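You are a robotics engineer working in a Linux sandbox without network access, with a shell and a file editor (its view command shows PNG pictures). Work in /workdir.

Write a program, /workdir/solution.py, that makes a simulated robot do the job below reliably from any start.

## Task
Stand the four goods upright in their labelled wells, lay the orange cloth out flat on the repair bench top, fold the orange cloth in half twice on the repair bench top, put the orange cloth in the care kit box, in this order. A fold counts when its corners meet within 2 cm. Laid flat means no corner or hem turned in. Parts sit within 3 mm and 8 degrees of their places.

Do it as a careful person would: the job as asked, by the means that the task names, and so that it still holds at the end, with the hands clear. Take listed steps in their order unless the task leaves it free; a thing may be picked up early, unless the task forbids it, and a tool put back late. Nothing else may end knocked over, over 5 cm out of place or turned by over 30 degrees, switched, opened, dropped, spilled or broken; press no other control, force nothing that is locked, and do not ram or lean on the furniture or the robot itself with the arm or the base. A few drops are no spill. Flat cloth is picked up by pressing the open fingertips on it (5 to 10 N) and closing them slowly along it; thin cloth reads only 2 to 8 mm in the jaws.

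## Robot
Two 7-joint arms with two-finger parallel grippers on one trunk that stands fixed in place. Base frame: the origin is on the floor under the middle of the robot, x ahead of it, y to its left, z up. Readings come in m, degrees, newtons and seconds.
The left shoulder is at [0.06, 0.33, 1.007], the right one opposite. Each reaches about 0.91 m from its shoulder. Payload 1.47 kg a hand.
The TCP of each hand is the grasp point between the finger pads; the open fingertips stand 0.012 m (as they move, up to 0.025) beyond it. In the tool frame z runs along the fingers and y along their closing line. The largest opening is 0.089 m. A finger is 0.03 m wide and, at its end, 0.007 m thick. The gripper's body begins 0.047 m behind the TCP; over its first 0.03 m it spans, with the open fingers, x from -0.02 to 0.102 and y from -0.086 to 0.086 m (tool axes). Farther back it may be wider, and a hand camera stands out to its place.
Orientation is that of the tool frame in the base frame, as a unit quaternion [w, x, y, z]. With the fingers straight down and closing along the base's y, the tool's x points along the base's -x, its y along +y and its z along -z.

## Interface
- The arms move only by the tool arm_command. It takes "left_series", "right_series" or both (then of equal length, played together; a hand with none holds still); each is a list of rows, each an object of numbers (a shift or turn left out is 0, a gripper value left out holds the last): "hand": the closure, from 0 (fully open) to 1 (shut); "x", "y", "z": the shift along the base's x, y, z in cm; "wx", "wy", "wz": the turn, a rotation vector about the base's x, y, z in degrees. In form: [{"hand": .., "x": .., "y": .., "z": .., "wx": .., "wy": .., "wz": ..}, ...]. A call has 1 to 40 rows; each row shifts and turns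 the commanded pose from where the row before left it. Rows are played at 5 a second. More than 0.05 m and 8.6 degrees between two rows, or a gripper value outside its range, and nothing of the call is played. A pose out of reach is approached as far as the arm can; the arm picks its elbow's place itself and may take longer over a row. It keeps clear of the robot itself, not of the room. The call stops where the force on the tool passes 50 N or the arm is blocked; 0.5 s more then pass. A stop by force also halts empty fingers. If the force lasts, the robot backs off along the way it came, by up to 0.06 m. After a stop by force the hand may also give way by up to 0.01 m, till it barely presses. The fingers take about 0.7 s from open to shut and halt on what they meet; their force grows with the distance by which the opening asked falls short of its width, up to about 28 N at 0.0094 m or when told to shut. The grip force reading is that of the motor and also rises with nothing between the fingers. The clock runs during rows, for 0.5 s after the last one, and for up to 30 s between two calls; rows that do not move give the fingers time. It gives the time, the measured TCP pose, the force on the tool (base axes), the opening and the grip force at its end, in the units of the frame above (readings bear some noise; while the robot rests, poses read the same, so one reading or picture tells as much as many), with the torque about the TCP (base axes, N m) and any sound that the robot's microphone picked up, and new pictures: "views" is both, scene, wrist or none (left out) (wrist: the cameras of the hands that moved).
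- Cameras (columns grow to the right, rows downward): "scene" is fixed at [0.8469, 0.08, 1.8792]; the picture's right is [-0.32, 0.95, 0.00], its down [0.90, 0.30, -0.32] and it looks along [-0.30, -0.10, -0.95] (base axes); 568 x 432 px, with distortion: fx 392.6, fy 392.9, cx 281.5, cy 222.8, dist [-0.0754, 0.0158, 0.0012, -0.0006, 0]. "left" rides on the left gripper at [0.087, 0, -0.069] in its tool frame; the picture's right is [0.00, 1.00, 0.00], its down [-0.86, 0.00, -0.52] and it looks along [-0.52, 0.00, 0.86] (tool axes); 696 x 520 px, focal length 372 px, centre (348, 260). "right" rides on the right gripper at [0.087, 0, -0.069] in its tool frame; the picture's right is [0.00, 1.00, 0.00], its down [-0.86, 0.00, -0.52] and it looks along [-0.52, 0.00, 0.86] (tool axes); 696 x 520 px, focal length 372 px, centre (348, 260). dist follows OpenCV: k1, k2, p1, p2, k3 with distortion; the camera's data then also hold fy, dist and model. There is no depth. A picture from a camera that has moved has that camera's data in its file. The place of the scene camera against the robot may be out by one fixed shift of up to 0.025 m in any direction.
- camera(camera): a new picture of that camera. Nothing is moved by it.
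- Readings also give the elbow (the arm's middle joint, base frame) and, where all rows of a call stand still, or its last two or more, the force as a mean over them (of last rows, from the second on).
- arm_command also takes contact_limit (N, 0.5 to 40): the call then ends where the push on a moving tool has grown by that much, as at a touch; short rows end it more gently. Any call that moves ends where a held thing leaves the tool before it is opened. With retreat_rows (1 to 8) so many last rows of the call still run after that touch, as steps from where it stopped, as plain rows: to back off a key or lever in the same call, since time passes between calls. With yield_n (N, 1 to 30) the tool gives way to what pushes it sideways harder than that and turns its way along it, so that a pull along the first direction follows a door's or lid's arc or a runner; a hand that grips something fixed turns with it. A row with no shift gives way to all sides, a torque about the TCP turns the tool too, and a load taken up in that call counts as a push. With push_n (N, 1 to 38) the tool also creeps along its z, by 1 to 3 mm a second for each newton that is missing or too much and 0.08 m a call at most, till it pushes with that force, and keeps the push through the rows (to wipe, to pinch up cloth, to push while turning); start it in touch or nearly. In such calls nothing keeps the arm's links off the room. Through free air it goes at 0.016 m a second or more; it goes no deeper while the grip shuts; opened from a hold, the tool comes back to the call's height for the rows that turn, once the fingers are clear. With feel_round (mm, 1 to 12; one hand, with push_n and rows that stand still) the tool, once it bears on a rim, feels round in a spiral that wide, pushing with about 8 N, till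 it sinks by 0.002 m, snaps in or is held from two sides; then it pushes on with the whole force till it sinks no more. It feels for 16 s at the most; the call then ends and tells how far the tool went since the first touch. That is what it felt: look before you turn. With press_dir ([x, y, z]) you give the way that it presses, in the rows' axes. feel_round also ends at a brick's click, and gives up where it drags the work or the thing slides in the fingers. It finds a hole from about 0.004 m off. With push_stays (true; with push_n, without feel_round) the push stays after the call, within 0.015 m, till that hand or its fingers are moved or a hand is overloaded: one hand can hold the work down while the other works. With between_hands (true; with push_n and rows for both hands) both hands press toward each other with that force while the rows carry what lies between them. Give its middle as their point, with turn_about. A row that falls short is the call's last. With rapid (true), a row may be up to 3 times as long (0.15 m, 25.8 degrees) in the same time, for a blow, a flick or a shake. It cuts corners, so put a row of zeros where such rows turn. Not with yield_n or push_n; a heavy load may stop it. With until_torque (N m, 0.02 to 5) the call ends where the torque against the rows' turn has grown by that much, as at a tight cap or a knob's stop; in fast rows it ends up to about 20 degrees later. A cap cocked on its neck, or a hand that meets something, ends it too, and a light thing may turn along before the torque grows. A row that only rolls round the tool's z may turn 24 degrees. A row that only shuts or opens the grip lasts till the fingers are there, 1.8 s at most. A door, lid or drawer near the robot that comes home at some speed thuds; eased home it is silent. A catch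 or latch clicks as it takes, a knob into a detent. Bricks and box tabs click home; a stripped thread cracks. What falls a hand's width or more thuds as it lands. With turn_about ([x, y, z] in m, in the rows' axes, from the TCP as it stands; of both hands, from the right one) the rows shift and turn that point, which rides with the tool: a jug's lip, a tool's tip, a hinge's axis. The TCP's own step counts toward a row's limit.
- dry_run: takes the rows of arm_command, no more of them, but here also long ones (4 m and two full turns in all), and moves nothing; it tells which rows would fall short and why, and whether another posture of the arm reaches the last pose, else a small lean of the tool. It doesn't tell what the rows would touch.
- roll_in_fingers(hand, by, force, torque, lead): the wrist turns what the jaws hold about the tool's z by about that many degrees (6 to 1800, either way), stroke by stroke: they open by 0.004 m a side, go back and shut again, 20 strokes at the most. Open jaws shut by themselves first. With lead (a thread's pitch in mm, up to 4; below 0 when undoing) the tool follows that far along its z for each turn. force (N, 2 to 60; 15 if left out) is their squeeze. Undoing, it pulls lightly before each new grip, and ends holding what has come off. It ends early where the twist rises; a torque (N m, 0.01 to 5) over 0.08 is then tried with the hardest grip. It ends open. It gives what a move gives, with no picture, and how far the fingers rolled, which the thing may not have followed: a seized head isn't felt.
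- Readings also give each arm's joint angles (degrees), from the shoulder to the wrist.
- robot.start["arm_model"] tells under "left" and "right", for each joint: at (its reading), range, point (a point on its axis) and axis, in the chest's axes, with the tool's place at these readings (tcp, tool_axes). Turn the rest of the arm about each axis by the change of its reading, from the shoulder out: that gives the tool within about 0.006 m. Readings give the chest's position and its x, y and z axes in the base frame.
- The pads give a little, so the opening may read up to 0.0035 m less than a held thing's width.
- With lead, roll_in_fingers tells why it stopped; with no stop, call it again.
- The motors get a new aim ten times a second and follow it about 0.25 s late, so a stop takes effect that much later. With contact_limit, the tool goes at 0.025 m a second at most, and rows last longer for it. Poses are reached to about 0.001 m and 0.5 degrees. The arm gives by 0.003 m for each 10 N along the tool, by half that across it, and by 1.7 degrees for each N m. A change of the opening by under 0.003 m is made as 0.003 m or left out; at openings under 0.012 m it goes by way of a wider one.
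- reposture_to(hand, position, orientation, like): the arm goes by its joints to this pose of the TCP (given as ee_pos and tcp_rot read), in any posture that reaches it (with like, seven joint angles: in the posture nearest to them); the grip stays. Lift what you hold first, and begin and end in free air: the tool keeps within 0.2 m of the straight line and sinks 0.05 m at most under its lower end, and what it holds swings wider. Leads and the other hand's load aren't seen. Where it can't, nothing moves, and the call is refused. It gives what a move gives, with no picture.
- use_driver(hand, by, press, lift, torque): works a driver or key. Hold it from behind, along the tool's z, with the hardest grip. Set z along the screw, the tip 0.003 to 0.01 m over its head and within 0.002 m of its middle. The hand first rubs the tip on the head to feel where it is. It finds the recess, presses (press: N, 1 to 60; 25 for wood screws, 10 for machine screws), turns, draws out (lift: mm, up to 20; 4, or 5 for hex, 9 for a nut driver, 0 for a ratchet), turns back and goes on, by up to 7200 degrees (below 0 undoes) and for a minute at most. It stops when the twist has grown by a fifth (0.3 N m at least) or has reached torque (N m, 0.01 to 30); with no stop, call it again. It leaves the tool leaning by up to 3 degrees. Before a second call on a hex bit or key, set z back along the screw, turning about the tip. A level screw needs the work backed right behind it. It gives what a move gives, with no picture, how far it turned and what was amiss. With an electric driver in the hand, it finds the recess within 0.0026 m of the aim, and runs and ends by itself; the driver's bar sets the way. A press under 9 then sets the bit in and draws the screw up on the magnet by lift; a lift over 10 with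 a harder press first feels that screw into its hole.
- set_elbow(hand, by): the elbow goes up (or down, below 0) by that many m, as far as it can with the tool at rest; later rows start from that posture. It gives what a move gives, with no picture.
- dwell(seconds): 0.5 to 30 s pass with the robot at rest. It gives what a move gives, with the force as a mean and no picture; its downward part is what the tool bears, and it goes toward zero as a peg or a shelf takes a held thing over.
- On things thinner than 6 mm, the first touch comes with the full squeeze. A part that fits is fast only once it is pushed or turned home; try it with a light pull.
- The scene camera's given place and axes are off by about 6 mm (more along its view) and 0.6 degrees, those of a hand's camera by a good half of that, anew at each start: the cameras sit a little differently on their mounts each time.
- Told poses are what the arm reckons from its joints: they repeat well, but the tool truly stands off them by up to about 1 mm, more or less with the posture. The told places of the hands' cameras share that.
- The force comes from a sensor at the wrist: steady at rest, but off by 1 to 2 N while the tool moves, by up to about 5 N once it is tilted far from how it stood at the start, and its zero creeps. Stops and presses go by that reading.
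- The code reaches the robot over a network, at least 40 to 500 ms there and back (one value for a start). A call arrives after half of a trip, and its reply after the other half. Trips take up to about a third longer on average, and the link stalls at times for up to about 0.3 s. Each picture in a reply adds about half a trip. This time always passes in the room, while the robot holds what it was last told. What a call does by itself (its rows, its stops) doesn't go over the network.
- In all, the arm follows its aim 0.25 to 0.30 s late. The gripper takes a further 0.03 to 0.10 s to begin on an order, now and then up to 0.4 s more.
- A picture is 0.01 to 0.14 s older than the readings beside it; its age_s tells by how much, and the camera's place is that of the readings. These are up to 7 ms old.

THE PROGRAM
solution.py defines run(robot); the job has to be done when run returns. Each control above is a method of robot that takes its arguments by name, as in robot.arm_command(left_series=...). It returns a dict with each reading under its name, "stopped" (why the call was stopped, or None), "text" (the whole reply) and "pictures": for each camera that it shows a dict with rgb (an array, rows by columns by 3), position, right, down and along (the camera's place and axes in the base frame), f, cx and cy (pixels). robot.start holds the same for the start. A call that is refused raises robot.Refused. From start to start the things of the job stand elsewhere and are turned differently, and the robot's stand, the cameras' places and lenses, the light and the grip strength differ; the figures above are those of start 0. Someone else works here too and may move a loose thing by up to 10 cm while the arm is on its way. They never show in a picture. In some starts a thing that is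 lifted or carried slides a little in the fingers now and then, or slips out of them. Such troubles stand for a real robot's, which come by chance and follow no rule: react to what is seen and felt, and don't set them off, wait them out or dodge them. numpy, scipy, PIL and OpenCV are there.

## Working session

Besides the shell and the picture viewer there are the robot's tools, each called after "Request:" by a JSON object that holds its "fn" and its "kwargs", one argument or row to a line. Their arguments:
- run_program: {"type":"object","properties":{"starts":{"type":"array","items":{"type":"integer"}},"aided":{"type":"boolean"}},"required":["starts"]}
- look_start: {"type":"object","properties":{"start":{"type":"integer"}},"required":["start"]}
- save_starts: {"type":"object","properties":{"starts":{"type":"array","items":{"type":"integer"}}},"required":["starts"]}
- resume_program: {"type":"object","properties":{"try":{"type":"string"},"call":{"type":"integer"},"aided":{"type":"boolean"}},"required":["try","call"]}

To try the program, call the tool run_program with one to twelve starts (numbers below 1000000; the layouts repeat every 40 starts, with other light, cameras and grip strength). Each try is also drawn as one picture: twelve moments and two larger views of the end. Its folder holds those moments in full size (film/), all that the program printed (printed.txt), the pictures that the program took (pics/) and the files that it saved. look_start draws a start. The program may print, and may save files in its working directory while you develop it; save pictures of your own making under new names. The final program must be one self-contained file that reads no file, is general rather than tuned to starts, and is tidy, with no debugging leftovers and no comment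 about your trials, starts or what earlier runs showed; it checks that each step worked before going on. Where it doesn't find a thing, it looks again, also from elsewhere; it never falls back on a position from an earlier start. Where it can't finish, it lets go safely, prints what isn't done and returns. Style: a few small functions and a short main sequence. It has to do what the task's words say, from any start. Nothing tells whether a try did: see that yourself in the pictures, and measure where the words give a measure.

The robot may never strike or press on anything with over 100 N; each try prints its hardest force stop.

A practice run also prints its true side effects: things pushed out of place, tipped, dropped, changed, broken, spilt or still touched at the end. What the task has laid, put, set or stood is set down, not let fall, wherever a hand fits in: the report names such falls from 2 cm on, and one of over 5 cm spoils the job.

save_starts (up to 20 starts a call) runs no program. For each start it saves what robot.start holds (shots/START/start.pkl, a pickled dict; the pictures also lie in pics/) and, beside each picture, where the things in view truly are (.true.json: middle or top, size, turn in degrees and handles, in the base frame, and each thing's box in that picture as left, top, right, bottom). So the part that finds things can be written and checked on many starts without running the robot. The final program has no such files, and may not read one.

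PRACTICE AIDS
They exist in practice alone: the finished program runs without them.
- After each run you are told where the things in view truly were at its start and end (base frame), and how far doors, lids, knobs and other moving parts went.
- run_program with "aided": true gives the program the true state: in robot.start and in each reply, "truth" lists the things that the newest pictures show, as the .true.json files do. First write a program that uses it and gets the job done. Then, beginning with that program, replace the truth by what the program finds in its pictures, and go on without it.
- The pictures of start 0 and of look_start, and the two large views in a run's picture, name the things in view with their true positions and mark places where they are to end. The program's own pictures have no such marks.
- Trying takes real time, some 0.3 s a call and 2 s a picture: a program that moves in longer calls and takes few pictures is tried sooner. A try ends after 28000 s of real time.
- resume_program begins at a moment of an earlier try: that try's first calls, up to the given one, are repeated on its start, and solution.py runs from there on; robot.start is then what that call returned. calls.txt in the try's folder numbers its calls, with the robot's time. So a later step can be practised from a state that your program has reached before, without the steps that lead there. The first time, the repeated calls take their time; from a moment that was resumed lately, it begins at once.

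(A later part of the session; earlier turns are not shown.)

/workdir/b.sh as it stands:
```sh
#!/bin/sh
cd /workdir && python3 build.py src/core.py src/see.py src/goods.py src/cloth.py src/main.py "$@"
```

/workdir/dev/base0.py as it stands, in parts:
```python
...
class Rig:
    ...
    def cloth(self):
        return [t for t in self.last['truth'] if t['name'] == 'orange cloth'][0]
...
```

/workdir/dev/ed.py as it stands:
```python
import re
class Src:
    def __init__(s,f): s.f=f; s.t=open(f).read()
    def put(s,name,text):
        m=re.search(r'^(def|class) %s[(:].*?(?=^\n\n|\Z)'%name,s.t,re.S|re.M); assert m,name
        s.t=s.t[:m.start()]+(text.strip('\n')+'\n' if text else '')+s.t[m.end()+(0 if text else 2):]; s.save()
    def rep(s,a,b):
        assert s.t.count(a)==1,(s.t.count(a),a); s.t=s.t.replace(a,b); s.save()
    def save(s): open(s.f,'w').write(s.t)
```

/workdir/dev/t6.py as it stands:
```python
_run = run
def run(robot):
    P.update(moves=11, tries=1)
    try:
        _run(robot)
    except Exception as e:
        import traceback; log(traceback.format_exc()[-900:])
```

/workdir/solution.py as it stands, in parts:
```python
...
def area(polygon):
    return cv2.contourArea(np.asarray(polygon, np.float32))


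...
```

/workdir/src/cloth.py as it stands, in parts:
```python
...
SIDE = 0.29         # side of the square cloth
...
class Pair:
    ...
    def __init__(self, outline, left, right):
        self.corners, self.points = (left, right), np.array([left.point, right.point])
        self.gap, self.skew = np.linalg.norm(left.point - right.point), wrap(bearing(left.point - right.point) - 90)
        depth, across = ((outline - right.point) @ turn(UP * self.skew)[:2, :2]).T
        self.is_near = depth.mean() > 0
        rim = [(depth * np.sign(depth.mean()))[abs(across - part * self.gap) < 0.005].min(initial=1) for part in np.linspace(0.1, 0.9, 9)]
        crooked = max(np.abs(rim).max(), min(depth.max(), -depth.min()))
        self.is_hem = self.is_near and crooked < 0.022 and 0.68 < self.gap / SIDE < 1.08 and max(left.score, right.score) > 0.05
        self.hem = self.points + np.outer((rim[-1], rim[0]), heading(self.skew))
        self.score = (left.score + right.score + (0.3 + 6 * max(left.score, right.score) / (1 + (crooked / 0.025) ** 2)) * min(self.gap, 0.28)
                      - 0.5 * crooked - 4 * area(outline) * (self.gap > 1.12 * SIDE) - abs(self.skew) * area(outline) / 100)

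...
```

```bash
cd /workdir && python3 - <<'E'
import sys; sys.path.insert(0,'dev')
from ed import Src
s=Src('src/cloth.py')
s.rep("self.is_hem = self.is_near and crooked < 0.022 and 0.68 < self.gap / SIDE < 1.08 and max(left.score, right.score) > 0.05",
"self.is_hem = (self.is_near and crooked < 0.022 and 0.68 < self.gap / SIDE < 1.08 and max(left.score, right.score) > 0.05\n                       and area(outline) > 0.35 * SIDE ** 2)")
E
grep -n "is_hem = " -A1 src/cloth.py; cat dev/dbg.py; ./b.sh dev/t6.py; python3 -c "import ast;ast.parse(open('solution.py').read())"; python3 -m pyflakes solution.py 2>/dev/null | head
```

```text
329:        self.is_hem = (self.is_near and crooked < 0.022 and 0.68 < self.gap / SIDE < 1.08 and max(left.score, right.score) > 0.05
330-                       and area(outline) > 0.35 * SIDE ** 2)
import time as _time, json as _json
_T0=_time.time(); _N=[0]; _RIG=[None]
def _fmt(a):
    if isinstance(a,(np.ndarray,list,tuple)):
        try: return str(np.round(np.array(a,float),4).tolist())
        except Exception: return str(a)
    if isinstance(a,(float,np.floating)): return '%.4f'%a
    return str(a)
def log(*a):
    t=_RIG[0].last.get('time_s',0) if _RIG[0] else 0
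    with open('log.txt','a') as f: f.write('[c%d t%.0f r%.0f] '%(_N[0],t,_time.time()-_T0)+' '.join(_fmt(x) for x in a)+'\n')
def truth(rig,name):
    for t in rig.last.get('truth') or []:
        if name in t['name']: return t
    return {}
def trace(rig,series,options):
    r=rig.last; _RIG[0]=rig
    with open('trace.txt','a') as f:
        f.write('c%d t%.1f n%d %s '%(_N[0],r['time_s'],max(map(len,series.values())),options)+' '.join('%s %s o%s F%s q%s'%(h[0],r[h+'_ee_pos'],r[h+'_opening'],r[h+'_ft_force'],[int(v) for v in r[h+'_joint angles']]) for h in series)+' '+str(truth(rig,'cloth').get('own_corners',''))+'\n')
    if r['stopped'] and 'as was asked' not in r['stopped']: log('STOP',r['stopped'][:100])
    for k in r:
        if 'reach' in k or 'sound' in k or 'short' in k or 'heard' in k: log('NOTE',k,r[k])
class Counted:
    def __init__(s,r):
        s._r=r; s.start=dict(r.start); s.Refused=r.Refused; note_truth(r.start)
        if 'arm_model' not in s.start:
            import pickle; s.start['arm_model']=pickle.load(open('/workdir/shots/0/start.pkl','rb'))['arm_model']
    def __getattr__(s,k):
        f=getattr(s._r,k)
        def g(**kw):
            _N[0]+=1
            r=f(**kw); note_truth(r)
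            return r
        return g
def snap(tag,plan,marks=(),lines=(),rig=None,outline=None):
    o=np.ascontiguousarray(plan.rgb.copy())
    px=lambda q:tuple(int(round(v)) for v in ((np.array(q[:2])-plan.low)/plan.step)[::-1])
    for l in lines: cv2.polylines(o,[np.array([px(q) for q in l])],False,(255,255,255),1)
    for q in marks: cv2.drawMarker(o,px(q),(0,255,0),cv2.MARKER_CROSS,10,1)
    if rig is not None:
        c=truth(rig,'cloth')
        for k,q in enumerate(c.get('own_corners',[])):
            cv2.circle(o,px(q),3,(0,255,255),1);cv2.putText(o,str(k),px(q),0,0.5,(0,255,255))
        if c: log(tag,'true',mm(c['own_corners']),'open',c['lies_open'],'top',c['top_z'])
        _pickle.dump(dict(outline=outline,truth=c,low=plan.low,rgb=cv2.imencode('.png',plan.rgb)[1]),open('o_%03d.pkl'%_N[0],'wb'))
    if o.shape[1]>600: o=o[10:450,130:570]
    cv2.imwrite('o_%03d_%s.png'%(_N[0],tag),o[...,::-1])
import pickle as _pickle
_TR={}
def note_truth(r):
    for t in r.get('truth') or []:
        if 'centre' in t: _TR[t['name']]=dict(t,call=_N[0])
def tr(name):
    return next((t for n,t in _TR.items() if name in n),None)
def keep(rig,hand,pics):
    if _TR: _pickle.dump(dict(pics=pics,truth=dict(_TR),hand=hand),open('look_%03d.pkl'%_N[0],'wb'))
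def log_good(rig,good,tag,pose=None):
    pose=pose or good.pose; t=tr(good.name); s='%s %s %.2f'%(tag,good.name,getattr(good,'score',0))
    mm=lambda v:str([round(float(1000*x),1) for x in v])
    if pose is not None:
        mid=pose[0]+pose[1][:,2]*good.length/2
        s+=' tilt %d'%np.degrees(np.arccos(min(1,pose[1][2,2])))
        s+=(' err '+mm(mid-t['centre'])) if t else ' at '+mm(mid)
        if t and not good.round: s+=' yawerr %.1f'%wrap(bearing(pose[1][:,1])-t['yaw'],180)
    if t:
        s+=' true %s tilt %d%s'%(t['centre'],t['tilt'],'' if t['call']==_N[0] else ' OLD')
        b=tr('care kit')
        if b and tag in('over well','touch','felt','released'):
            d=np.array(t['centre'])-above(in_box(np.r_[b['centre'][:2],b['yaw']+90],good.well),FLOOR+good.length/2)
            if abs(d[:2]).max()<0.03: s+=' WELL '+mm(d)
    if 'sees' not in tag: s+=' o %.4f %.4f F %s'%(rig.opening('left'),rig.opening('right'),rig.force('left'))
    log(s)
_DROP=set()
def fumble(rig,hand,good):
    # practice only: puts the good down tipped over, to exercise the recovery
    if good.name in _DROP and hand=='left':
        _DROP.discard(good.name)
        b=_BENCH[0]; sp=free_spots(rig,b,good); s=sp[int(rig.last['time_s']*10)%len(sp)]
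        if int(rig.last['time_s']*10)%3==0: s=in_box(b.box,(-0.035,0))
        carry(rig,hand,rig.reaching(hand,above(s,0.1),*yaw_and_lean(turn([15,-10,0])@rig.pose(hand)[1])),b.obstacles(good))
        rig.grip([hand],OPEN,3); good.pose=None
        raise Trouble('practice drop')
_BENCH=[None]
def mm(a):
    a=np.array(a,float).reshape(-1,3)-[0,0,BENCH_Z]
    return ' '.join('%d,%d,%d'%tuple(np.round(1000*p)) for p in a)
def log_cloth(rig,tag,hands):
    c=truth(rig,'cloth')
    if c: log(tag,mm(c['own_corners']),'| tips',mm([rig.tip(h) for h in hands]),'o',*[rig.opening(h) for h in hands])
P=dict(moves=10,stop=True,over=[0.0,-0.008],tries=1)
import os
START=int(os.getcwd().split('start')[-1].split('_')[0]) if 'start' in os.getcwd() else 0
```

Request:
{"fn": "run_program", "kwargs": {
  "starts": [73,74,75,76,77,78,79,80,81,82,83,84],
  "aided": true
}}

```text
start 73: the program ran to its end; ended at 806 s after 309 calls; force stops 0; side effects: none; picture: runs/040_start73/film.png
truly, at the start (base frame, m): screen spray middle [0.573, -0.298, 0.814], turned 22.0 degrees; green tube of cotton buds middle [0.502, -0.242, 0.771], turned -75.0 degrees; red dust brush middle [0.591, -0.235, 0.815], turned -72.0 degrees; yellow felt squeegee middle [0.612, -0.3, 0.802], turned -72.0 degrees; orange cloth middle [0.619, 0.013, 0.78], its own corners [[0.571, 0.011, 0.761], [0.632, -0.056, 0.761], [0.571, -0.025, 0.8], [0.626, 0.159, 0.762]], 21% lying open; repair bench top top [0.825, 0.31, 0.76], turned -90.0 degrees; care kit box top [0.615, 0.33, 0.764], turned -90.0 degrees; goods stand middle [0.585, -0.218, 0.771], turned -72.0 degrees; care kit box middle [0.65, 0.33, 0.773], turned -90.0 degrees
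truly, at the end (base frame, m): screen spray middle [0.753, 0.409, 0.812], turned 49.0 degrees; green tube of cotton buds middle [0.754, 0.364, 0.805], turned 124.0 degrees; red dust brush middle [0.754, 0.327, 0.813], turned -29.0 degrees; yellow felt squeegee middle [0.753, 0.269, 0.8], turned -90.0 degrees; orange cloth middle [0.62, 0.326, 0.767], its own corners [[0.674, 0.407, 0.767], [0.677, 0.404, 0.765], [0.68, 0.403, 0.765], [0.679, 0.404, 0.768]], 27% lying open; repair bench top top [0.825, 0.31, 0.76], turned -90.0 degrees; care kit box top [0.616, 0.33, 0.764], turned -90.0 degrees; care kit box middle [0.652, 0.33, 0.773], turned -90.0 degrees; goods stand middle [0.585, -0.217, 0.771], turned -72.0 degrees; phone main board middle [0.84, 0.31, 0.761], turned -78.0 degrees; job card middle [0.795, 0.55, 0.76], turned -90.0 degrees; screen cleaning sponge middle [0.9, 0.44, 0.77]
truly, parts that move: tweezers leg turns from 0 (shut) to 5 (open) degrees: -0 at the start, -0 to -0 on the way, -0 at the end; holder clamp knob turns from 0 (shut) to 5400 (open) degrees: 0 at the start, 0 to 0 on the way, 0 at the end; holder jaw slides from 0 (shut) to 45 (open) mm: 0 at the start, 0 to 0 on the way, 0 at the end; heating plate knob turns from 0 (shut) to 120 (open) degrees: 0 at the start, 0 to 0 on the way, 0 at the end
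The goods and the folded cloth are in the box.

start 74: the program ran to its end; ended at 779 s after 323 calls; force stops 0; side effects: none; picture: runs/040_start74/film.png
truly, at the start (base frame, m): screen spray middle [0.637, -0.303, 0.808], turned 150.0 degrees; green tube of cotton buds middle [0.674, -0.069, 0.771], turned 107.0 degrees; red dust brush middle [0.598, -0.148, 0.815], turned -75.0 degrees; yellow felt squeegee middle [0.616, -0.214, 0.802], turned -75.0 degrees; orange cloth middle [0.537, 0.131, 0.782], its own corners [[0.491, 0.121, 0.761], [0.565, 0.053, 0.761], [0.485, 0.091, 0.768], [0.583, 0.251, 0.761]], 19% lying open; repair bench top top [0.825, 0.36, 0.76], turned -90.0 degrees; care kit box top [0.615, 0.38, 0.764], turned -90.0 degrees; goods stand middle [0.593, -0.131, 0.771], turned -75.0 degrees; care kit box middle [0.65, 0.38, 0.773], turned -90.0 degrees
truly, at the end (base frame, m): screen spray middle [0.752, 0.458, 0.812], turned -159.0 degrees; green tube of cotton buds middle [0.752, 0.413, 0.805], turned 85.0 degrees; red dust brush middle [0.752, 0.376, 0.813], turned -25.0 degrees; yellow felt squeegee middle [0.752, 0.318, 0.8], turned 90.0 degrees; orange cloth middle [0.618, 0.383, 0.767], its own corners [[0.677, 0.465, 0.767], [0.681, 0.457, 0.765], [0.679, 0.454, 0.768], [0.686, 0.454, 0.765]], 26% lying open; repair bench top top [0.825, 0.36, 0.76], turned -90.0 degrees; care kit box top [0.615, 0.38, 0.764], turned -90.0 degrees; care kit box middle [0.651, 0.38, 0.773], turned -90.0 degrees; goods stand middle [0.594, -0.133, 0.771], turned -73.0 degrees; phone main board middle [0.84, 0.36, 0.761], turned -78.0 degrees; job card middle [0.795, 0.6, 0.76], turned -90.0 degrees; screen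 cleaning sponge middle [0.9, 0.49, 0.77]
truly, parts that move: tweezers leg turns from 0 (shut) to 5 (open) degrees: -0 at the start, -0 to -0 on the way, -0 at the end; holder clamp knob turns from 0 (shut) to 5400 (open) degrees: 0 at the start, 0 to 0 on the way, 0 at the end; holder jaw slides from 0 (shut) to 45 (open) mm: 0 at the start, 0 to 0 on the way, 0 at the end; heating plate knob turns from 0 (shut) to 120 (open) degrees: 0 at the start, 0 to 0 on the way, 0 at the end
The goods and the folded cloth are in the box.

start 75: the program ran to its end; ended at 935 s after 390 calls; force stops 0; side effects: none; picture: runs/040_start75/film.png
truly, at the start (base frame, m): screen spray middle [0.78, -0.459, 0.774], turned 62.0 degrees; green tube of cotton buds middle [0.684, -0.206, 0.807], turned -97.0 degrees; red dust brush middle [0.66, -0.326, 0.815], turned -83.0 degrees; yellow felt squeegee middle [0.669, -0.394, 0.802], turned -83.0 degrees; orange cloth middle [0.657, -0.007, 0.779], its own corners [[0.599, -0.009, 0.761], [0.65, -0.094, 0.761], [0.592, -0.036, 0.789], [0.724, 0.097, 0.761]], 22% lying open; repair bench top top [0.825, 0.26, 0.76], turned -90.0 degrees; care kit box top [0.615, 0.28, 0.764], turned -90.0 degrees; bagged phone case middle [0.587, -0.823, 0.903], turned 160.0 degrees; bagged phone case middle [0.625, -0.823, 0.903], turned 160.0 degrees; bagged phone case middle [0.663, -0.823, 0.903], turned 160.0 degrees; care kit box middle [0.65, 0.28, 0.773], turned -90.0 degrees; bagged phone case middle [0.701, -0.823, 0.903], turned 160.0 degrees
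truly, at the end (base frame, m): screen spray middle [0.75, 0.357, 0.812], turned 86.0 degrees; green tube of cotton buds middle [0.75, 0.314, 0.805], turned -55.0 degrees; red dust brush middle [0.751, 0.276, 0.813], turned -52.0 degrees; yellow felt squeegee middle [0.75, 0.218, 0.8], turned -89.0 degrees; orange cloth middle [0.641, -0.064, 0.762], its own corners [[0.48, -0.194, 0.766], [0.515, 0.088, 0.762], [0.807, 0.059, 0.762], [0.775, -0.218, 0.761]], 96% lying open; repair bench top top [0.825, 0.26, 0.76], turned -90.0 degrees; care kit box top [0.614, 0.28, 0.764], turned -90.0 degrees; care kit box middle [0.649, 0.28, 0.773], turned -90.0 degrees; goods stand middle [0.656, -0.308, 0.772], turned -83.0 degrees; phone main board middle [0.84, 0.26, 0.761], turned -78.0 degrees; job card middle [0.795, 0.5, 0.76], turned -90.0 degrees; screen cleaning sponge middle [0.9, 0.39, 0.77]
truly, parts that move: tweezers leg turns from 0 (shut) to 5 (open) degrees: -0 at the start, -0 to -0 on the way, -0 at the end; holder jaw slides from 0 (shut) to 45 (open) mm: 0 at the start, 0 to 0 on the way, 0 at the end; heating plate knob turns from 0 (shut) to 120 (open) degrees: 0 at the start, 0 to 0 on the way, 0 at the end; holder clamp knob turns from 0 (shut) to 5400 (open) degrees: 0 at the start, 0 to 0 on the way, 0 at the end
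Not done: fold and pack cloth (the cloth does not come flat)
Not done: the cloth is not packed.

start 76: the program ran to its end; ended at 879 s after 354 calls; force stops 0; side effects: none; picture: runs/040_start76/film.png
truly, at the start (base frame, m): screen spray middle [0.504, -0.33, 0.808], turned -97.0 degrees; green tube of cotton buds middle [0.667, -0.432, 0.801], turned 140.0 degrees; red dust brush middle [0.58, -0.342, 0.815], turned -91.0 degrees; yellow felt squeegee middle [0.579, -0.41, 0.802], turned -91.0 degrees; orange cloth middle [0.56, -0.06, 0.78], its own corners [[0.523, -0.067, 0.761], [0.587, -0.156, 0.761], [0.513, -0.106, 0.768], [0.575, 0.054, 0.761]], 22% lying open; repair bench top top [0.825, 0.21, 0.76], turned -90.0 degrees; care kit box top [0.615, 0.23, 0.764], turned -90.0 degrees; care kit box middle [0.65, 0.23, 0.773], turned -90.0 degrees; goods stand middle [0.581, -0.324, 0.771], turned -91.0 degrees
truly, at the end (base frame, m): screen spray middle [0.758, 0.311, 0.812], turned -38.0 degrees; green tube of cotton buds middle [0.758, 0.266, 0.805], turned -72.0 degrees; red dust brush middle [0.759, 0.229, 0.813], turned -47.0 degrees; yellow felt squeegee middle [0.758, 0.169, 0.8], turned -90.0 degrees; orange cloth middle [0.635, -0.115, 0.762], its own corners [[0.481, 0.021, 0.761], [0.774, 0.017, 0.761], [0.789, -0.24, 0.766], [0.54, -0.246, 0.761]], 85% lying open; repair bench top top [0.825, 0.21, 0.76], turned -90.0 degrees; care kit box top [0.621, 0.231, 0.764], turned -90.0 degrees; care kit box middle [0.657, 0.232, 0.773], turned -90.0 degrees; goods stand middle [0.581, -0.323, 0.772], turned -91.0 degrees; phone main board middle [0.84, 0.21, 0.761], turned -78.0 degrees; job card middle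 [0.795, 0.45, 0.76], turned -90.0 degrees; screen cleaning sponge middle [0.9, 0.34, 0.77]
truly, parts that move: heating plate knob turns from 0 (shut) to 120 (open) degrees: 0 at the start, 0 to 0 on the way, 0 at the end; holder clamp knob turns from 0 (shut) to 5400 (open) degrees: 0 at the start, 0 to 0 on the way, 0 at the end; holder jaw slides from 0 (shut) to 45 (open) mm: 0 at the start, 0 to 0 on the way, 0 at the end
Not done: fold and pack cloth (the cloth does not come flat)
Not done: the cloth is not packed.

start 77: the program ran to its end; ended at 782 s after 308 calls; force stops 1, the hardest at 50 N; side effects: none; picture: runs/040_start77/film.png
truly, at the start (base frame, m): screen spray middle [0.507, -0.271, 0.808], turned 107.0 degrees; green tube of cotton buds middle [0.591, -0.359, 0.807], turned -27.0 degrees; red dust brush middle [0.629, -0.281, 0.815], turned -93.0 degrees; yellow felt squeegee middle [0.625, -0.349, 0.802], turned -93.0 degrees; orange cloth middle [0.656, 0.003, 0.778], its own corners [[0.616, 0.002, 0.761], [0.637, -0.105, 0.763], [0.589, -0.021, 0.775], [0.747, 0.098, 0.761]], 24% lying open; repair bench top top [0.825, 0.26, 0.76], turned -90.0 degrees; care kit box top [0.615, 0.28, 0.764], turned -90.0 degrees; bagged phone case middle [0.587, -0.823, 0.903], turned 160.0 degrees; bagged phone case middle [0.625, -0.823, 0.903], turned 160.0 degrees; care kit box middle [0.65, 0.28, 0.773], turned -90.0 degrees; bagged phone case middle [0.663, -0.823, 0.903], turned 160.0 degrees; bagged phone case middle [0.701, -0.823, 0.903], turned 160.0 degrees
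truly, at the end (base frame, m): screen spray middle [0.751, 0.359, 0.812], turned 165.0 degrees; green tube of cotton buds middle [0.752, 0.315, 0.805], turned 46.0 degrees; red dust brush middle [0.752, 0.277, 0.813], turned -38.0 degrees; yellow felt squeegee middle [0.751, 0.218, 0.8], turned -90.0 degrees; orange cloth middle [0.593, -0.078, 0.76], its own corners [[0.458, -0.215, 0.734], [0.469, 0.048, 0.773], [0.75, 0.062, 0.761], [0.725, -0.219, 0.764]], 94% lying open; repair bench top top [0.825, 0.26, 0.76], turned -90.0 degrees; care kit box top [0.615, 0.28, 0.764], turned -90.0 degrees; care kit box middle [0.65, 0.28, 0.773], turned -90.0 degrees; goods stand middle [0.629, -0.262, 0.772], turned -93.0 degrees; phone main board middle [0.84, 0.26, 0.761], turned -78.0 degrees; job card middle [0.795, 0.5, 0.76], turned -90.0 degrees; screen cleaning sponge middle [0.9, 0.39, 0.77]
truly, parts that move: heating plate knob turns from 0 (shut) to 120 (open) degrees: 0 at the start, 0 to 0 on the way, 0 at the end; holder clamp knob turns from 0 (shut) to 5400 (open) degrees: 0 at the start, 0 to 0 on the way, 0 at the end; tweezers leg turns from 0 (shut) to 5 (open) degrees: -0 at the start, -0 to -0 on the way, -0 at the end; holder jaw slides from 0 (shut) to 45 (open) mm: 0 at the start, 0 to 0 on the way, 0 at the end
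Not done: fold and pack cloth (the cloth does not come flat)
Not done: the cloth is not packed.

start 78: the program ran to its end; ended at 717 s after 273 calls; force stops 0; side effects: none; picture: runs/040_start78/film.png
truly, at the start (base frame, m): screen spray middle [0.505, -0.288, 0.808], turned 9.0 degrees; green tube of cotton buds middle [0.632, -0.138, 0.801], turned 43.0 degrees; red dust brush middle [0.57, -0.333, 0.815], turned -90.0 degrees; yellow felt squeegee middle [0.57, -0.401, 0.802], turned -90.0 degrees; orange cloth middle [0.637, -0.016, 0.783], its own corners [[0.576, -0.005, 0.762], [0.644, -0.089, 0.761], [0.617, -0.057, 0.804], [0.625, 0.096, 0.761]], 20% lying open; repair bench top top [0.825, 0.26, 0.76], turned -90.0 degrees; care kit box top [0.615, 0.28, 0.764], turned -90.0 degrees; goods stand middle [0.57, -0.315, 0.771], turned -90.0 degrees; care kit box middle [0.65, 0.28, 0.773], turned -90.0 degrees
truly, at the end (base frame, m): screen spray middle [0.771, 0.362, 0.812], turned 72.0 degrees; green tube of cotton buds middle [0.774, 0.317, 0.805], turned -153.0 degrees; red dust brush middle [0.776, 0.278, 0.813], turned -28.0 degrees; yellow felt squeegee middle [0.694, 0.273, 0.767], turned 13.0 degrees; orange cloth middle [0.637, -0.016, 0.783], its own corners [[0.576, -0.005, 0.762], [0.644, -0.089, 0.761], [0.617, -0.057, 0.804], [0.625, 0.096, 0.761]], 20% lying open; repair bench top top [0.825, 0.26, 0.76], turned -90.0 degrees; care kit box top [0.639, 0.276, 0.764], turned -87.0 degrees; goods stand middle [0.571, -0.313, 0.771], turned -90.0 degrees; bagged phone case middle [0.587, -0.823, 0.903], turned 160.0 degrees
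truly, parts that move: heating plate knob turns from 0 (shut) to 120 (open) degrees: 0 at the start, 0 to 0 on the way, 0 at the end; holder jaw slides from 0 (shut) to 45 (open) mm: 0 at the start, 0 to 0 on the way, 0 at the end; tweezers leg turns from 0 (shut) to 5 (open) degrees: -0 at the start, -0 to -0 on the way, -0 at the end
Not done: stand goods (the fingers did not get down)
Not done: the cloth is not packed.

start 79: the program ran to its end; ended at 754 s after 308 calls; force stops 0; side effects: none; picture: runs/040_start79/film.png
truly, at the start (base frame, m): screen spray middle [0.706, -0.089, 0.808], turned -145.0 degrees; green tube of cotton buds middle [0.492, -0.326, 0.801], turned -57.0 degrees; red dust brush middle [0.57, -0.283, 0.815], turned -90.0 degrees; yellow felt squeegee middle [0.57, -0.351, 0.802], turned -90.0 degrees; orange cloth middle [0.563, 0.096, 0.78], its own corners [[0.508, 0.081, 0.761], [0.534, -0.02, 0.761], [0.502, 0.059, 0.764], [0.585, 0.203, 0.761]], 22% lying open; repair bench top top [0.825, 0.31, 0.76], turned -90.0 degrees; care kit box top [0.615, 0.33, 0.764], turned -90.0 degrees; goods stand middle [0.57, -0.265, 0.771], turned -90.0 degrees
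truly, at the end (base frame, m): screen spray middle [0.75, 0.408, 0.812], turned -102.0 degrees; green tube of cotton buds middle [0.751, 0.363, 0.805], turned 87.0 degrees; red dust brush middle [0.751, 0.325, 0.813], turned -41.0 degrees; yellow felt squeegee middle [0.75, 0.267, 0.8], turned -90.0 degrees; orange cloth middle [0.489, 0.092, 0.749], its own corners [[0.456, 0.163, 0.702], [0.461, 0.158, 0.702], [0.466, 0.162, 0.701], [0.455, 0.158, 0.698]], 19% lying open; repair bench top top [0.825, 0.31, 0.76], turned -90.0 degrees; care kit box top [0.614, 0.33, 0.764], turned -90.0 degrees; goods stand middle [0.571, -0.266, 0.771], turned -90.0 degrees; care kit box middle [0.65, 0.33, 0.773], turned -90.0 degrees; phone main board middle [0.84, 0.31, 0.761], turned -78.0 degrees; job card middle [0.795, 0.55, 0.76], turned -90.0 degrees; screen cleaning sponge middle [0.9, 0.44, 0.77]
truly, parts that move: tweezers leg turns from 0 (shut) to 5 (open) degrees: -0 at the start, -0 to -0 on the way, -0 at the end; heating plate knob turns from 0 (shut) to 120 (open) degrees: 0 at the start, 0 to 0 on the way, 0 at the end; holder clamp knob turns from 0 (shut) to 5400 (open) degrees: 0 at the start, 0 to 0 on the way, 0 at the end
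Not done: fold and pack cloth (the edge of the cloth cannot be gripped)
Not done: the cloth is not packed.

start 80: the program ran to its end; ended at 642 s after 266 calls; force stops 2, the hardest at 50 N; side effects: none; picture: runs/040_start80/film.png
truly, at the start (base frame, m): screen spray middle [0.541, -0.165, 0.808], turned -173.0 degrees; green tube of cotton buds middle [0.593, -0.425, 0.801], turned 177.0 degrees; red dust brush middle [0.646, -0.253, 0.815], turned -89.0 degrees; yellow felt squeegee middle [0.646, -0.321, 0.802], turned -89.0 degrees; orange cloth middle [0.58, 0.022, 0.783], its own corners [[0.541, 0.015, 0.761], [0.585, -0.088, 0.761], [0.517, -0.04, 0.761], [0.646, 0.074, 0.768]], 20% lying open; repair bench top top [0.825, 0.26, 0.76], turned -90.0 degrees; care kit box top [0.615, 0.28, 0.764], turned -90.0 degrees; bagged phone case middle [0.587, -0.823, 0.903], turned 160.0 degrees; care kit box middle [0.65, 0.28, 0.773], turned -90.0 degrees
truly, at the end (base frame, m): screen spray middle [0.751, 0.357, 0.812], turned -133.0 degrees; green tube of cotton buds middle [0.752, 0.313, 0.805], turned -30.0 degrees; red dust brush middle [0.752, 0.276, 0.813], turned -36.0 degrees; yellow felt squeegee middle [0.751, 0.217, 0.8], turned -90.0 degrees; orange cloth middle [0.596, -0.085, 0.761], its own corners [[0.448, 0.061, 0.76], [0.46, -0.231, 0.745], [0.748, -0.23, 0.766], [0.742, 0.062, 0.768]], 98% lying open; repair bench top top [0.825, 0.26, 0.76], turned -90.0 degrees; care kit box top [0.615, 0.28, 0.764], turned -90.0 degrees; care kit box middle [0.651, 0.28, 0.773], turned -90.0 degrees; goods stand middle [0.647, -0.23, 0.772], turned -90.0 degrees; phone main board middle [0.84, 0.26, 0.761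], turned -78.0 degrees; job card middle [0.795, 0.5, 0.76], turned -90.0 degrees; screen cleaning sponge middle [0.9, 0.39, 0.77]
truly, parts that move: heating plate knob turns from 0 (shut) to 120 (open) degrees: 0 at the start, 0 to 0 on the way, 0 at the end; holder clamp knob turns from 0 (shut) to 5400 (open) degrees: 0 at the start, 0 to 0 on the way, 0 at the end
Not done: fold and pack cloth (stopped in row 8 (right hand): the force on the tool passed its limit at 50 N (the readings are from after the stop); the commanded pose is now the measured one)
Not done: the cloth is not packed.

start 81: the program ran to its end; ended at 884 s after 360 calls; force stops 1, the hardest at 50 N; side effects: none; picture: runs/040_start81/film.png
truly, at the start (base frame, m): screen spray middle [0.511, -0.315, 0.774], turned -81.0 degrees; green tube of cotton buds middle [0.5, -0.048, 0.801], turned -177.0 degrees; red dust brush middle [0.61, -0.34, 0.815], turned -80.0 degrees; yellow felt squeegee middle [0.622, -0.407, 0.802], turned -80.0 degrees; orange cloth middle [0.637, -0.001, 0.783], its own corners [[0.583, 0.002, 0.761], [0.628, -0.087, 0.761], [0.57, -0.048, 0.787], [0.708, 0.074, 0.761]], 20% lying open; repair bench top top [0.825, 0.26, 0.76], turned -90.0 degrees; care kit box top [0.615, 0.28, 0.764], turned -90.0 degrees; care kit box middle [0.65, 0.28, 0.773], turned -90.0 degrees
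truly, at the end (base frame, m): screen spray middle [0.75, 0.359, 0.812], turned 71.0 degrees; green tube of cotton buds middle [0.75, 0.316, 0.805], turned -137.0 degrees; red dust brush middle [0.751, 0.277, 0.813], turned -21.0 degrees; yellow felt squeegee middle [0.75, 0.22, 0.8], turned -90.0 degrees; orange cloth middle [0.501, 0.052, 0.758], its own corners [[0.449, 0.097, 0.718], [0.449, 0.103, 0.708], [0.434, 0.104, 0.714], [0.45, 0.094, 0.717]], 25% lying open; repair bench top top [0.825, 0.26, 0.76], turned -90.0 degrees; care kit box top [0.614, 0.28, 0.764], turned -90.0 degrees; goods stand middle [0.609, -0.321, 0.771], turned -80.0 degrees; care kit box middle [0.649, 0.28, 0.773], turned -90.0 degrees; phone main board middle [0.84, 0.26, 0.761], turned -78.0 degrees; job card middle [0.795, 0.5, 0.76], turned -90.0 degrees; screen cleaning sponge middle [0.9, 0.39, 0.77]
truly, parts that move: holder clamp knob turns from 0 (shut) to 5400 (open) degrees: 0 at the start, 0 to 0 on the way, 0 at the end; tweezers leg turns from 0 (shut) to 5 (open) degrees: -0 at the start, -0 to -0 on the way, -0 at the end; holder jaw slides from 0 (shut) to 45 (open) mm: 0 at the start, 0 to 0 on the way, 0 at the end; heating plate knob turns from 0 (shut) to 120 (open) degrees: 0 at the start, 0 to 0 on the way, 0 at the end
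Not done: fold and pack cloth (the edge of the cloth cannot be gripped)
Not done: the cloth is not packed.

start 82: the program ran to its end; ended at 780 s after 318 calls; force stops 2, the hardest at 50 N; side effects: none; picture: runs/040_start82/film.png
truly, at the start (base frame, m): screen spray middle [0.53, -0.482, 0.808], turned -47.0 degrees; green tube of cotton buds middle [0.553, -0.254, 0.801], turned 15.0 degrees; red dust brush middle [0.651, -0.422, 0.815], turned -96.0 degrees; yellow felt squeegee middle [0.644, -0.49, 0.802], turned -96.0 degrees; orange cloth middle [0.679, -0.078, 0.784], its own corners [[0.626, -0.073, 0.761], [0.668, -0.163, 0.761], [0.607, -0.114, 0.771], [0.765, -0.036, 0.761]], 19% lying open; repair bench top top [0.825, 0.16, 0.76], turned -90.0 degrees; care kit box top [0.615, 0.18, 0.764], turned -90.0 degrees; bagged phone case middle [0.587, -0.923, 0.903], turned 160.0 degrees; care kit box middle [0.65, 0.18, 0.773], turned -90.0 degrees
truly, at the end (base frame, m): screen spray middle [0.751, 0.258, 0.812], turned 27.0 degrees; green tube of cotton buds middle [0.751, 0.214, 0.805], turned -19.0 degrees; red dust brush middle [0.75, 0.176, 0.813], turned -43.0 degrees; yellow felt squeegee middle [0.751, 0.119, 0.8], turned -88.0 degrees; orange cloth middle [0.595, -0.119, 0.761], its own corners [[0.742, -0.047, 0.761], [0.45, -0.049, 0.762], [0.45, -0.048, 0.749], [0.738, -0.045, 0.761]], 51% lying open; repair bench top top [0.825, 0.16, 0.76], turned -90.0 degrees; care kit box top [0.615, 0.18, 0.764], turned -90.0 degrees; care kit box middle [0.65, 0.18, 0.773], turned -90.0 degrees; goods stand middle [0.654, -0.403, 0.771], turned -96.0 degrees; phone main board middle [0.84, 0.16, 0.761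], turned -78.0 degrees; job card middle [0.795, 0.4, 0.76], turned -90.0 degrees; screen cleaning sponge middle [0.9, 0.29, 0.77]
truly, parts that move: heating plate knob turns from 0 (shut) to 120 (open) degrees: 0 at the start, 0 to 0 on the way, 0 at the end; tweezers leg turns from 0 (shut) to 5 (open) degrees: -0 at the start, -0 to -0 on the way, -0 at the end; holder clamp knob turns from 0 (shut) to 5400 (open) degrees: 0 at the start, 0 to 0 on the way, 0 at the end
Not done: fold and pack cloth (stopped in row 9 (left hand): the force on the tool passed its limit at 50 N (the readings are from after the stop); the commanded pose is now the measured one)
Not done: the cloth is not packed.

start 83: the program ran to its end; ended at 1013 s after 383 calls; force stops 1, the hardest at 50 N; side effects: none; picture: runs/040_start83/film.png
truly, at the start (base frame, m): screen spray middle [0.664, -0.382, 0.808], turned 118.0 degrees; green tube of cotton buds middle [0.616, -0.134, 0.801], turned 43.0 degrees; red dust brush middle [0.546, -0.328, 0.815], turned -87.0 degrees; yellow felt squeegee middle [0.549, -0.396, 0.802], turned -87.0 degrees; orange cloth middle [0.648, 0.017, 0.78], its own corners [[0.587, -0.005, 0.761], [0.661, -0.107, 0.77], [0.615, -0.042, 0.793], [0.694, 0.105, 0.761]], 22% lying open; repair bench top top [0.825, 0.26, 0.76], turned -90.0 degrees; care kit box top [0.615, 0.28, 0.764], turned -90.0 degrees; bagged phone case middle [0.587, -0.823, 0.903], turned 160.0 degrees; bagged phone case middle [0.625, -0.823, 0.903], turned 160.0 degrees; bagged phone case middle [0.663, -0.823, 0.903], turned 160.0 degrees; bagged phone case middle [0.701, -0.823, 0.903], turned 160.0 degrees
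truly, at the end (base frame, m): screen spray middle [0.754, 0.359, 0.812], turned 175.0 degrees; green tube of cotton buds middle [0.753, 0.314, 0.805], turned 160.0 degrees; red dust brush middle [0.755, 0.276, 0.813], turned -33.0 degrees; yellow felt squeegee middle [0.754, 0.217, 0.8], turned -90.0 degrees; orange cloth middle [0.625, 0.28, 0.767], its own corners [[0.687, 0.355, 0.769], [0.678, 0.359, 0.765], [0.682, 0.358, 0.765], [0.679, 0.357, 0.769]], 26% lying open; repair bench top top [0.825, 0.26, 0.76], turned -90.0 degrees; care kit box top [0.617, 0.28, 0.764], turned -90.0 degrees; goods stand middle [0.543, -0.313, 0.771], turned -87.0 degrees; care kit box middle [0.653, 0.28, 0.773], turned -90.0 degrees; phone main board middle [0.84, 0.26, 0.761], turned -78.0 degrees; job card middle [0.795, 0.5, 0.76], turned -90.0 degrees; screen cleaning sponge middle [0.9, 0.39, 0.77]
truly, parts that move: holder clamp knob turns from 0 (shut) to 5400 (open) degrees: 0 at the start, 0 to 0 on the way, 0 at the end; tweezers leg turns from 0 (shut) to 5 (open) degrees: -0 at the start, -0 to -0 on the way, -0 at the end; holder jaw slides from 0 (shut) to 45 (open) mm: 0 at the start, 0 to 0 on the way, 0 at the end; heating plate knob turns from 0 (shut) to 120 (open) degrees: 0 at the start, 0 to 0 on the way, 0 at the end
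The goods and the folded cloth are in the box.

start 84: the program ran to its end; ended at 743 s after 295 calls; force stops 0; side effects: none; picture: runs/040_start84/film.png
truly, at the start (base frame, m): screen spray middle [0.563, -0.036, 0.808], turned -161.0 degrees; green tube of cotton buds middle [0.535, -0.176, 0.771], turned -108.0 degrees; red dust brush middle [0.61, -0.227, 0.815], turned -106.0 degrees; yellow felt squeegee middle [0.591, -0.293, 0.802], turned -106.0 degrees; orange cloth middle [0.583, 0.083, 0.78], its own corners [[0.547, 0.098, 0.761], [0.629, 0.011, 0.761], [0.534, 0.056, 0.792], [0.625, 0.154, 0.761]], 20% lying open; repair bench top top [0.825, 0.36, 0.76], turned -90.0 degrees; care kit box top [0.615, 0.38, 0.764], turned -90.0 degrees; goods stand middle [0.615, -0.21, 0.771], turned -106.0 degrees
truly, at the end (base frame, m): screen spray middle [0.753, 0.454, 0.812], turned -163.0 degrees; green tube of cotton buds middle [0.75, 0.408, 0.805], turned 113.0 degrees; red dust brush middle [0.752, 0.371, 0.813], turned -38.0 degrees; yellow felt squeegee middle [0.749, 0.313, 0.8], turned -91.0 degrees; orange cloth middle [0.622, 0.377, 0.767], its own corners [[0.678, 0.453, 0.765], [0.674, 0.452, 0.765], [0.682, 0.451, 0.781], [0.666, 0.438, 0.773]], 26% lying open; repair bench top top [0.825, 0.36, 0.76], turned -90.0 degrees; care kit box top [0.614, 0.377, 0.764], turned -91.0 degrees; care kit box middle [0.65, 0.376, 0.773], turned -91.0 degrees; goods stand middle [0.618, -0.207, 0.771], turned -106.0 degrees; phone main board middle [0.84, 0.36, 0.761], turned -78.0 degrees; bagged phone case middle [0.587, -0.723, 0.903], turned 160.0 degrees; bagged phone case middle [0.625, -0.723, 0.903], turned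 160.0 degrees; bagged phone case middle [0.663, -0.723, 0.903], turned 160.0 degrees; holder clamp knob middle [0.914, -0.347, 0.767], turned to 0.0 degrees (shut 0.0, open 5400.0); bagged phone case middle [0.701, -0.723, 0.903], turned 160.0 degrees
truly, parts that move: holder clamp knob turns from 0 (shut) to 5400 (open) degrees: 0 at the start, 0 to 0 on the way, 0 at the end; holder jaw slides from 0 (shut) to 45 (open) mm: 0 at the start, 0 to 0 on the way, 0 at the end; heating plate knob turns from 0 (shut) to 120 (open) degrees: 0 at the start, 0 to 0 on the way, 0 at the end
The goods and the folded cloth are in the box.
```

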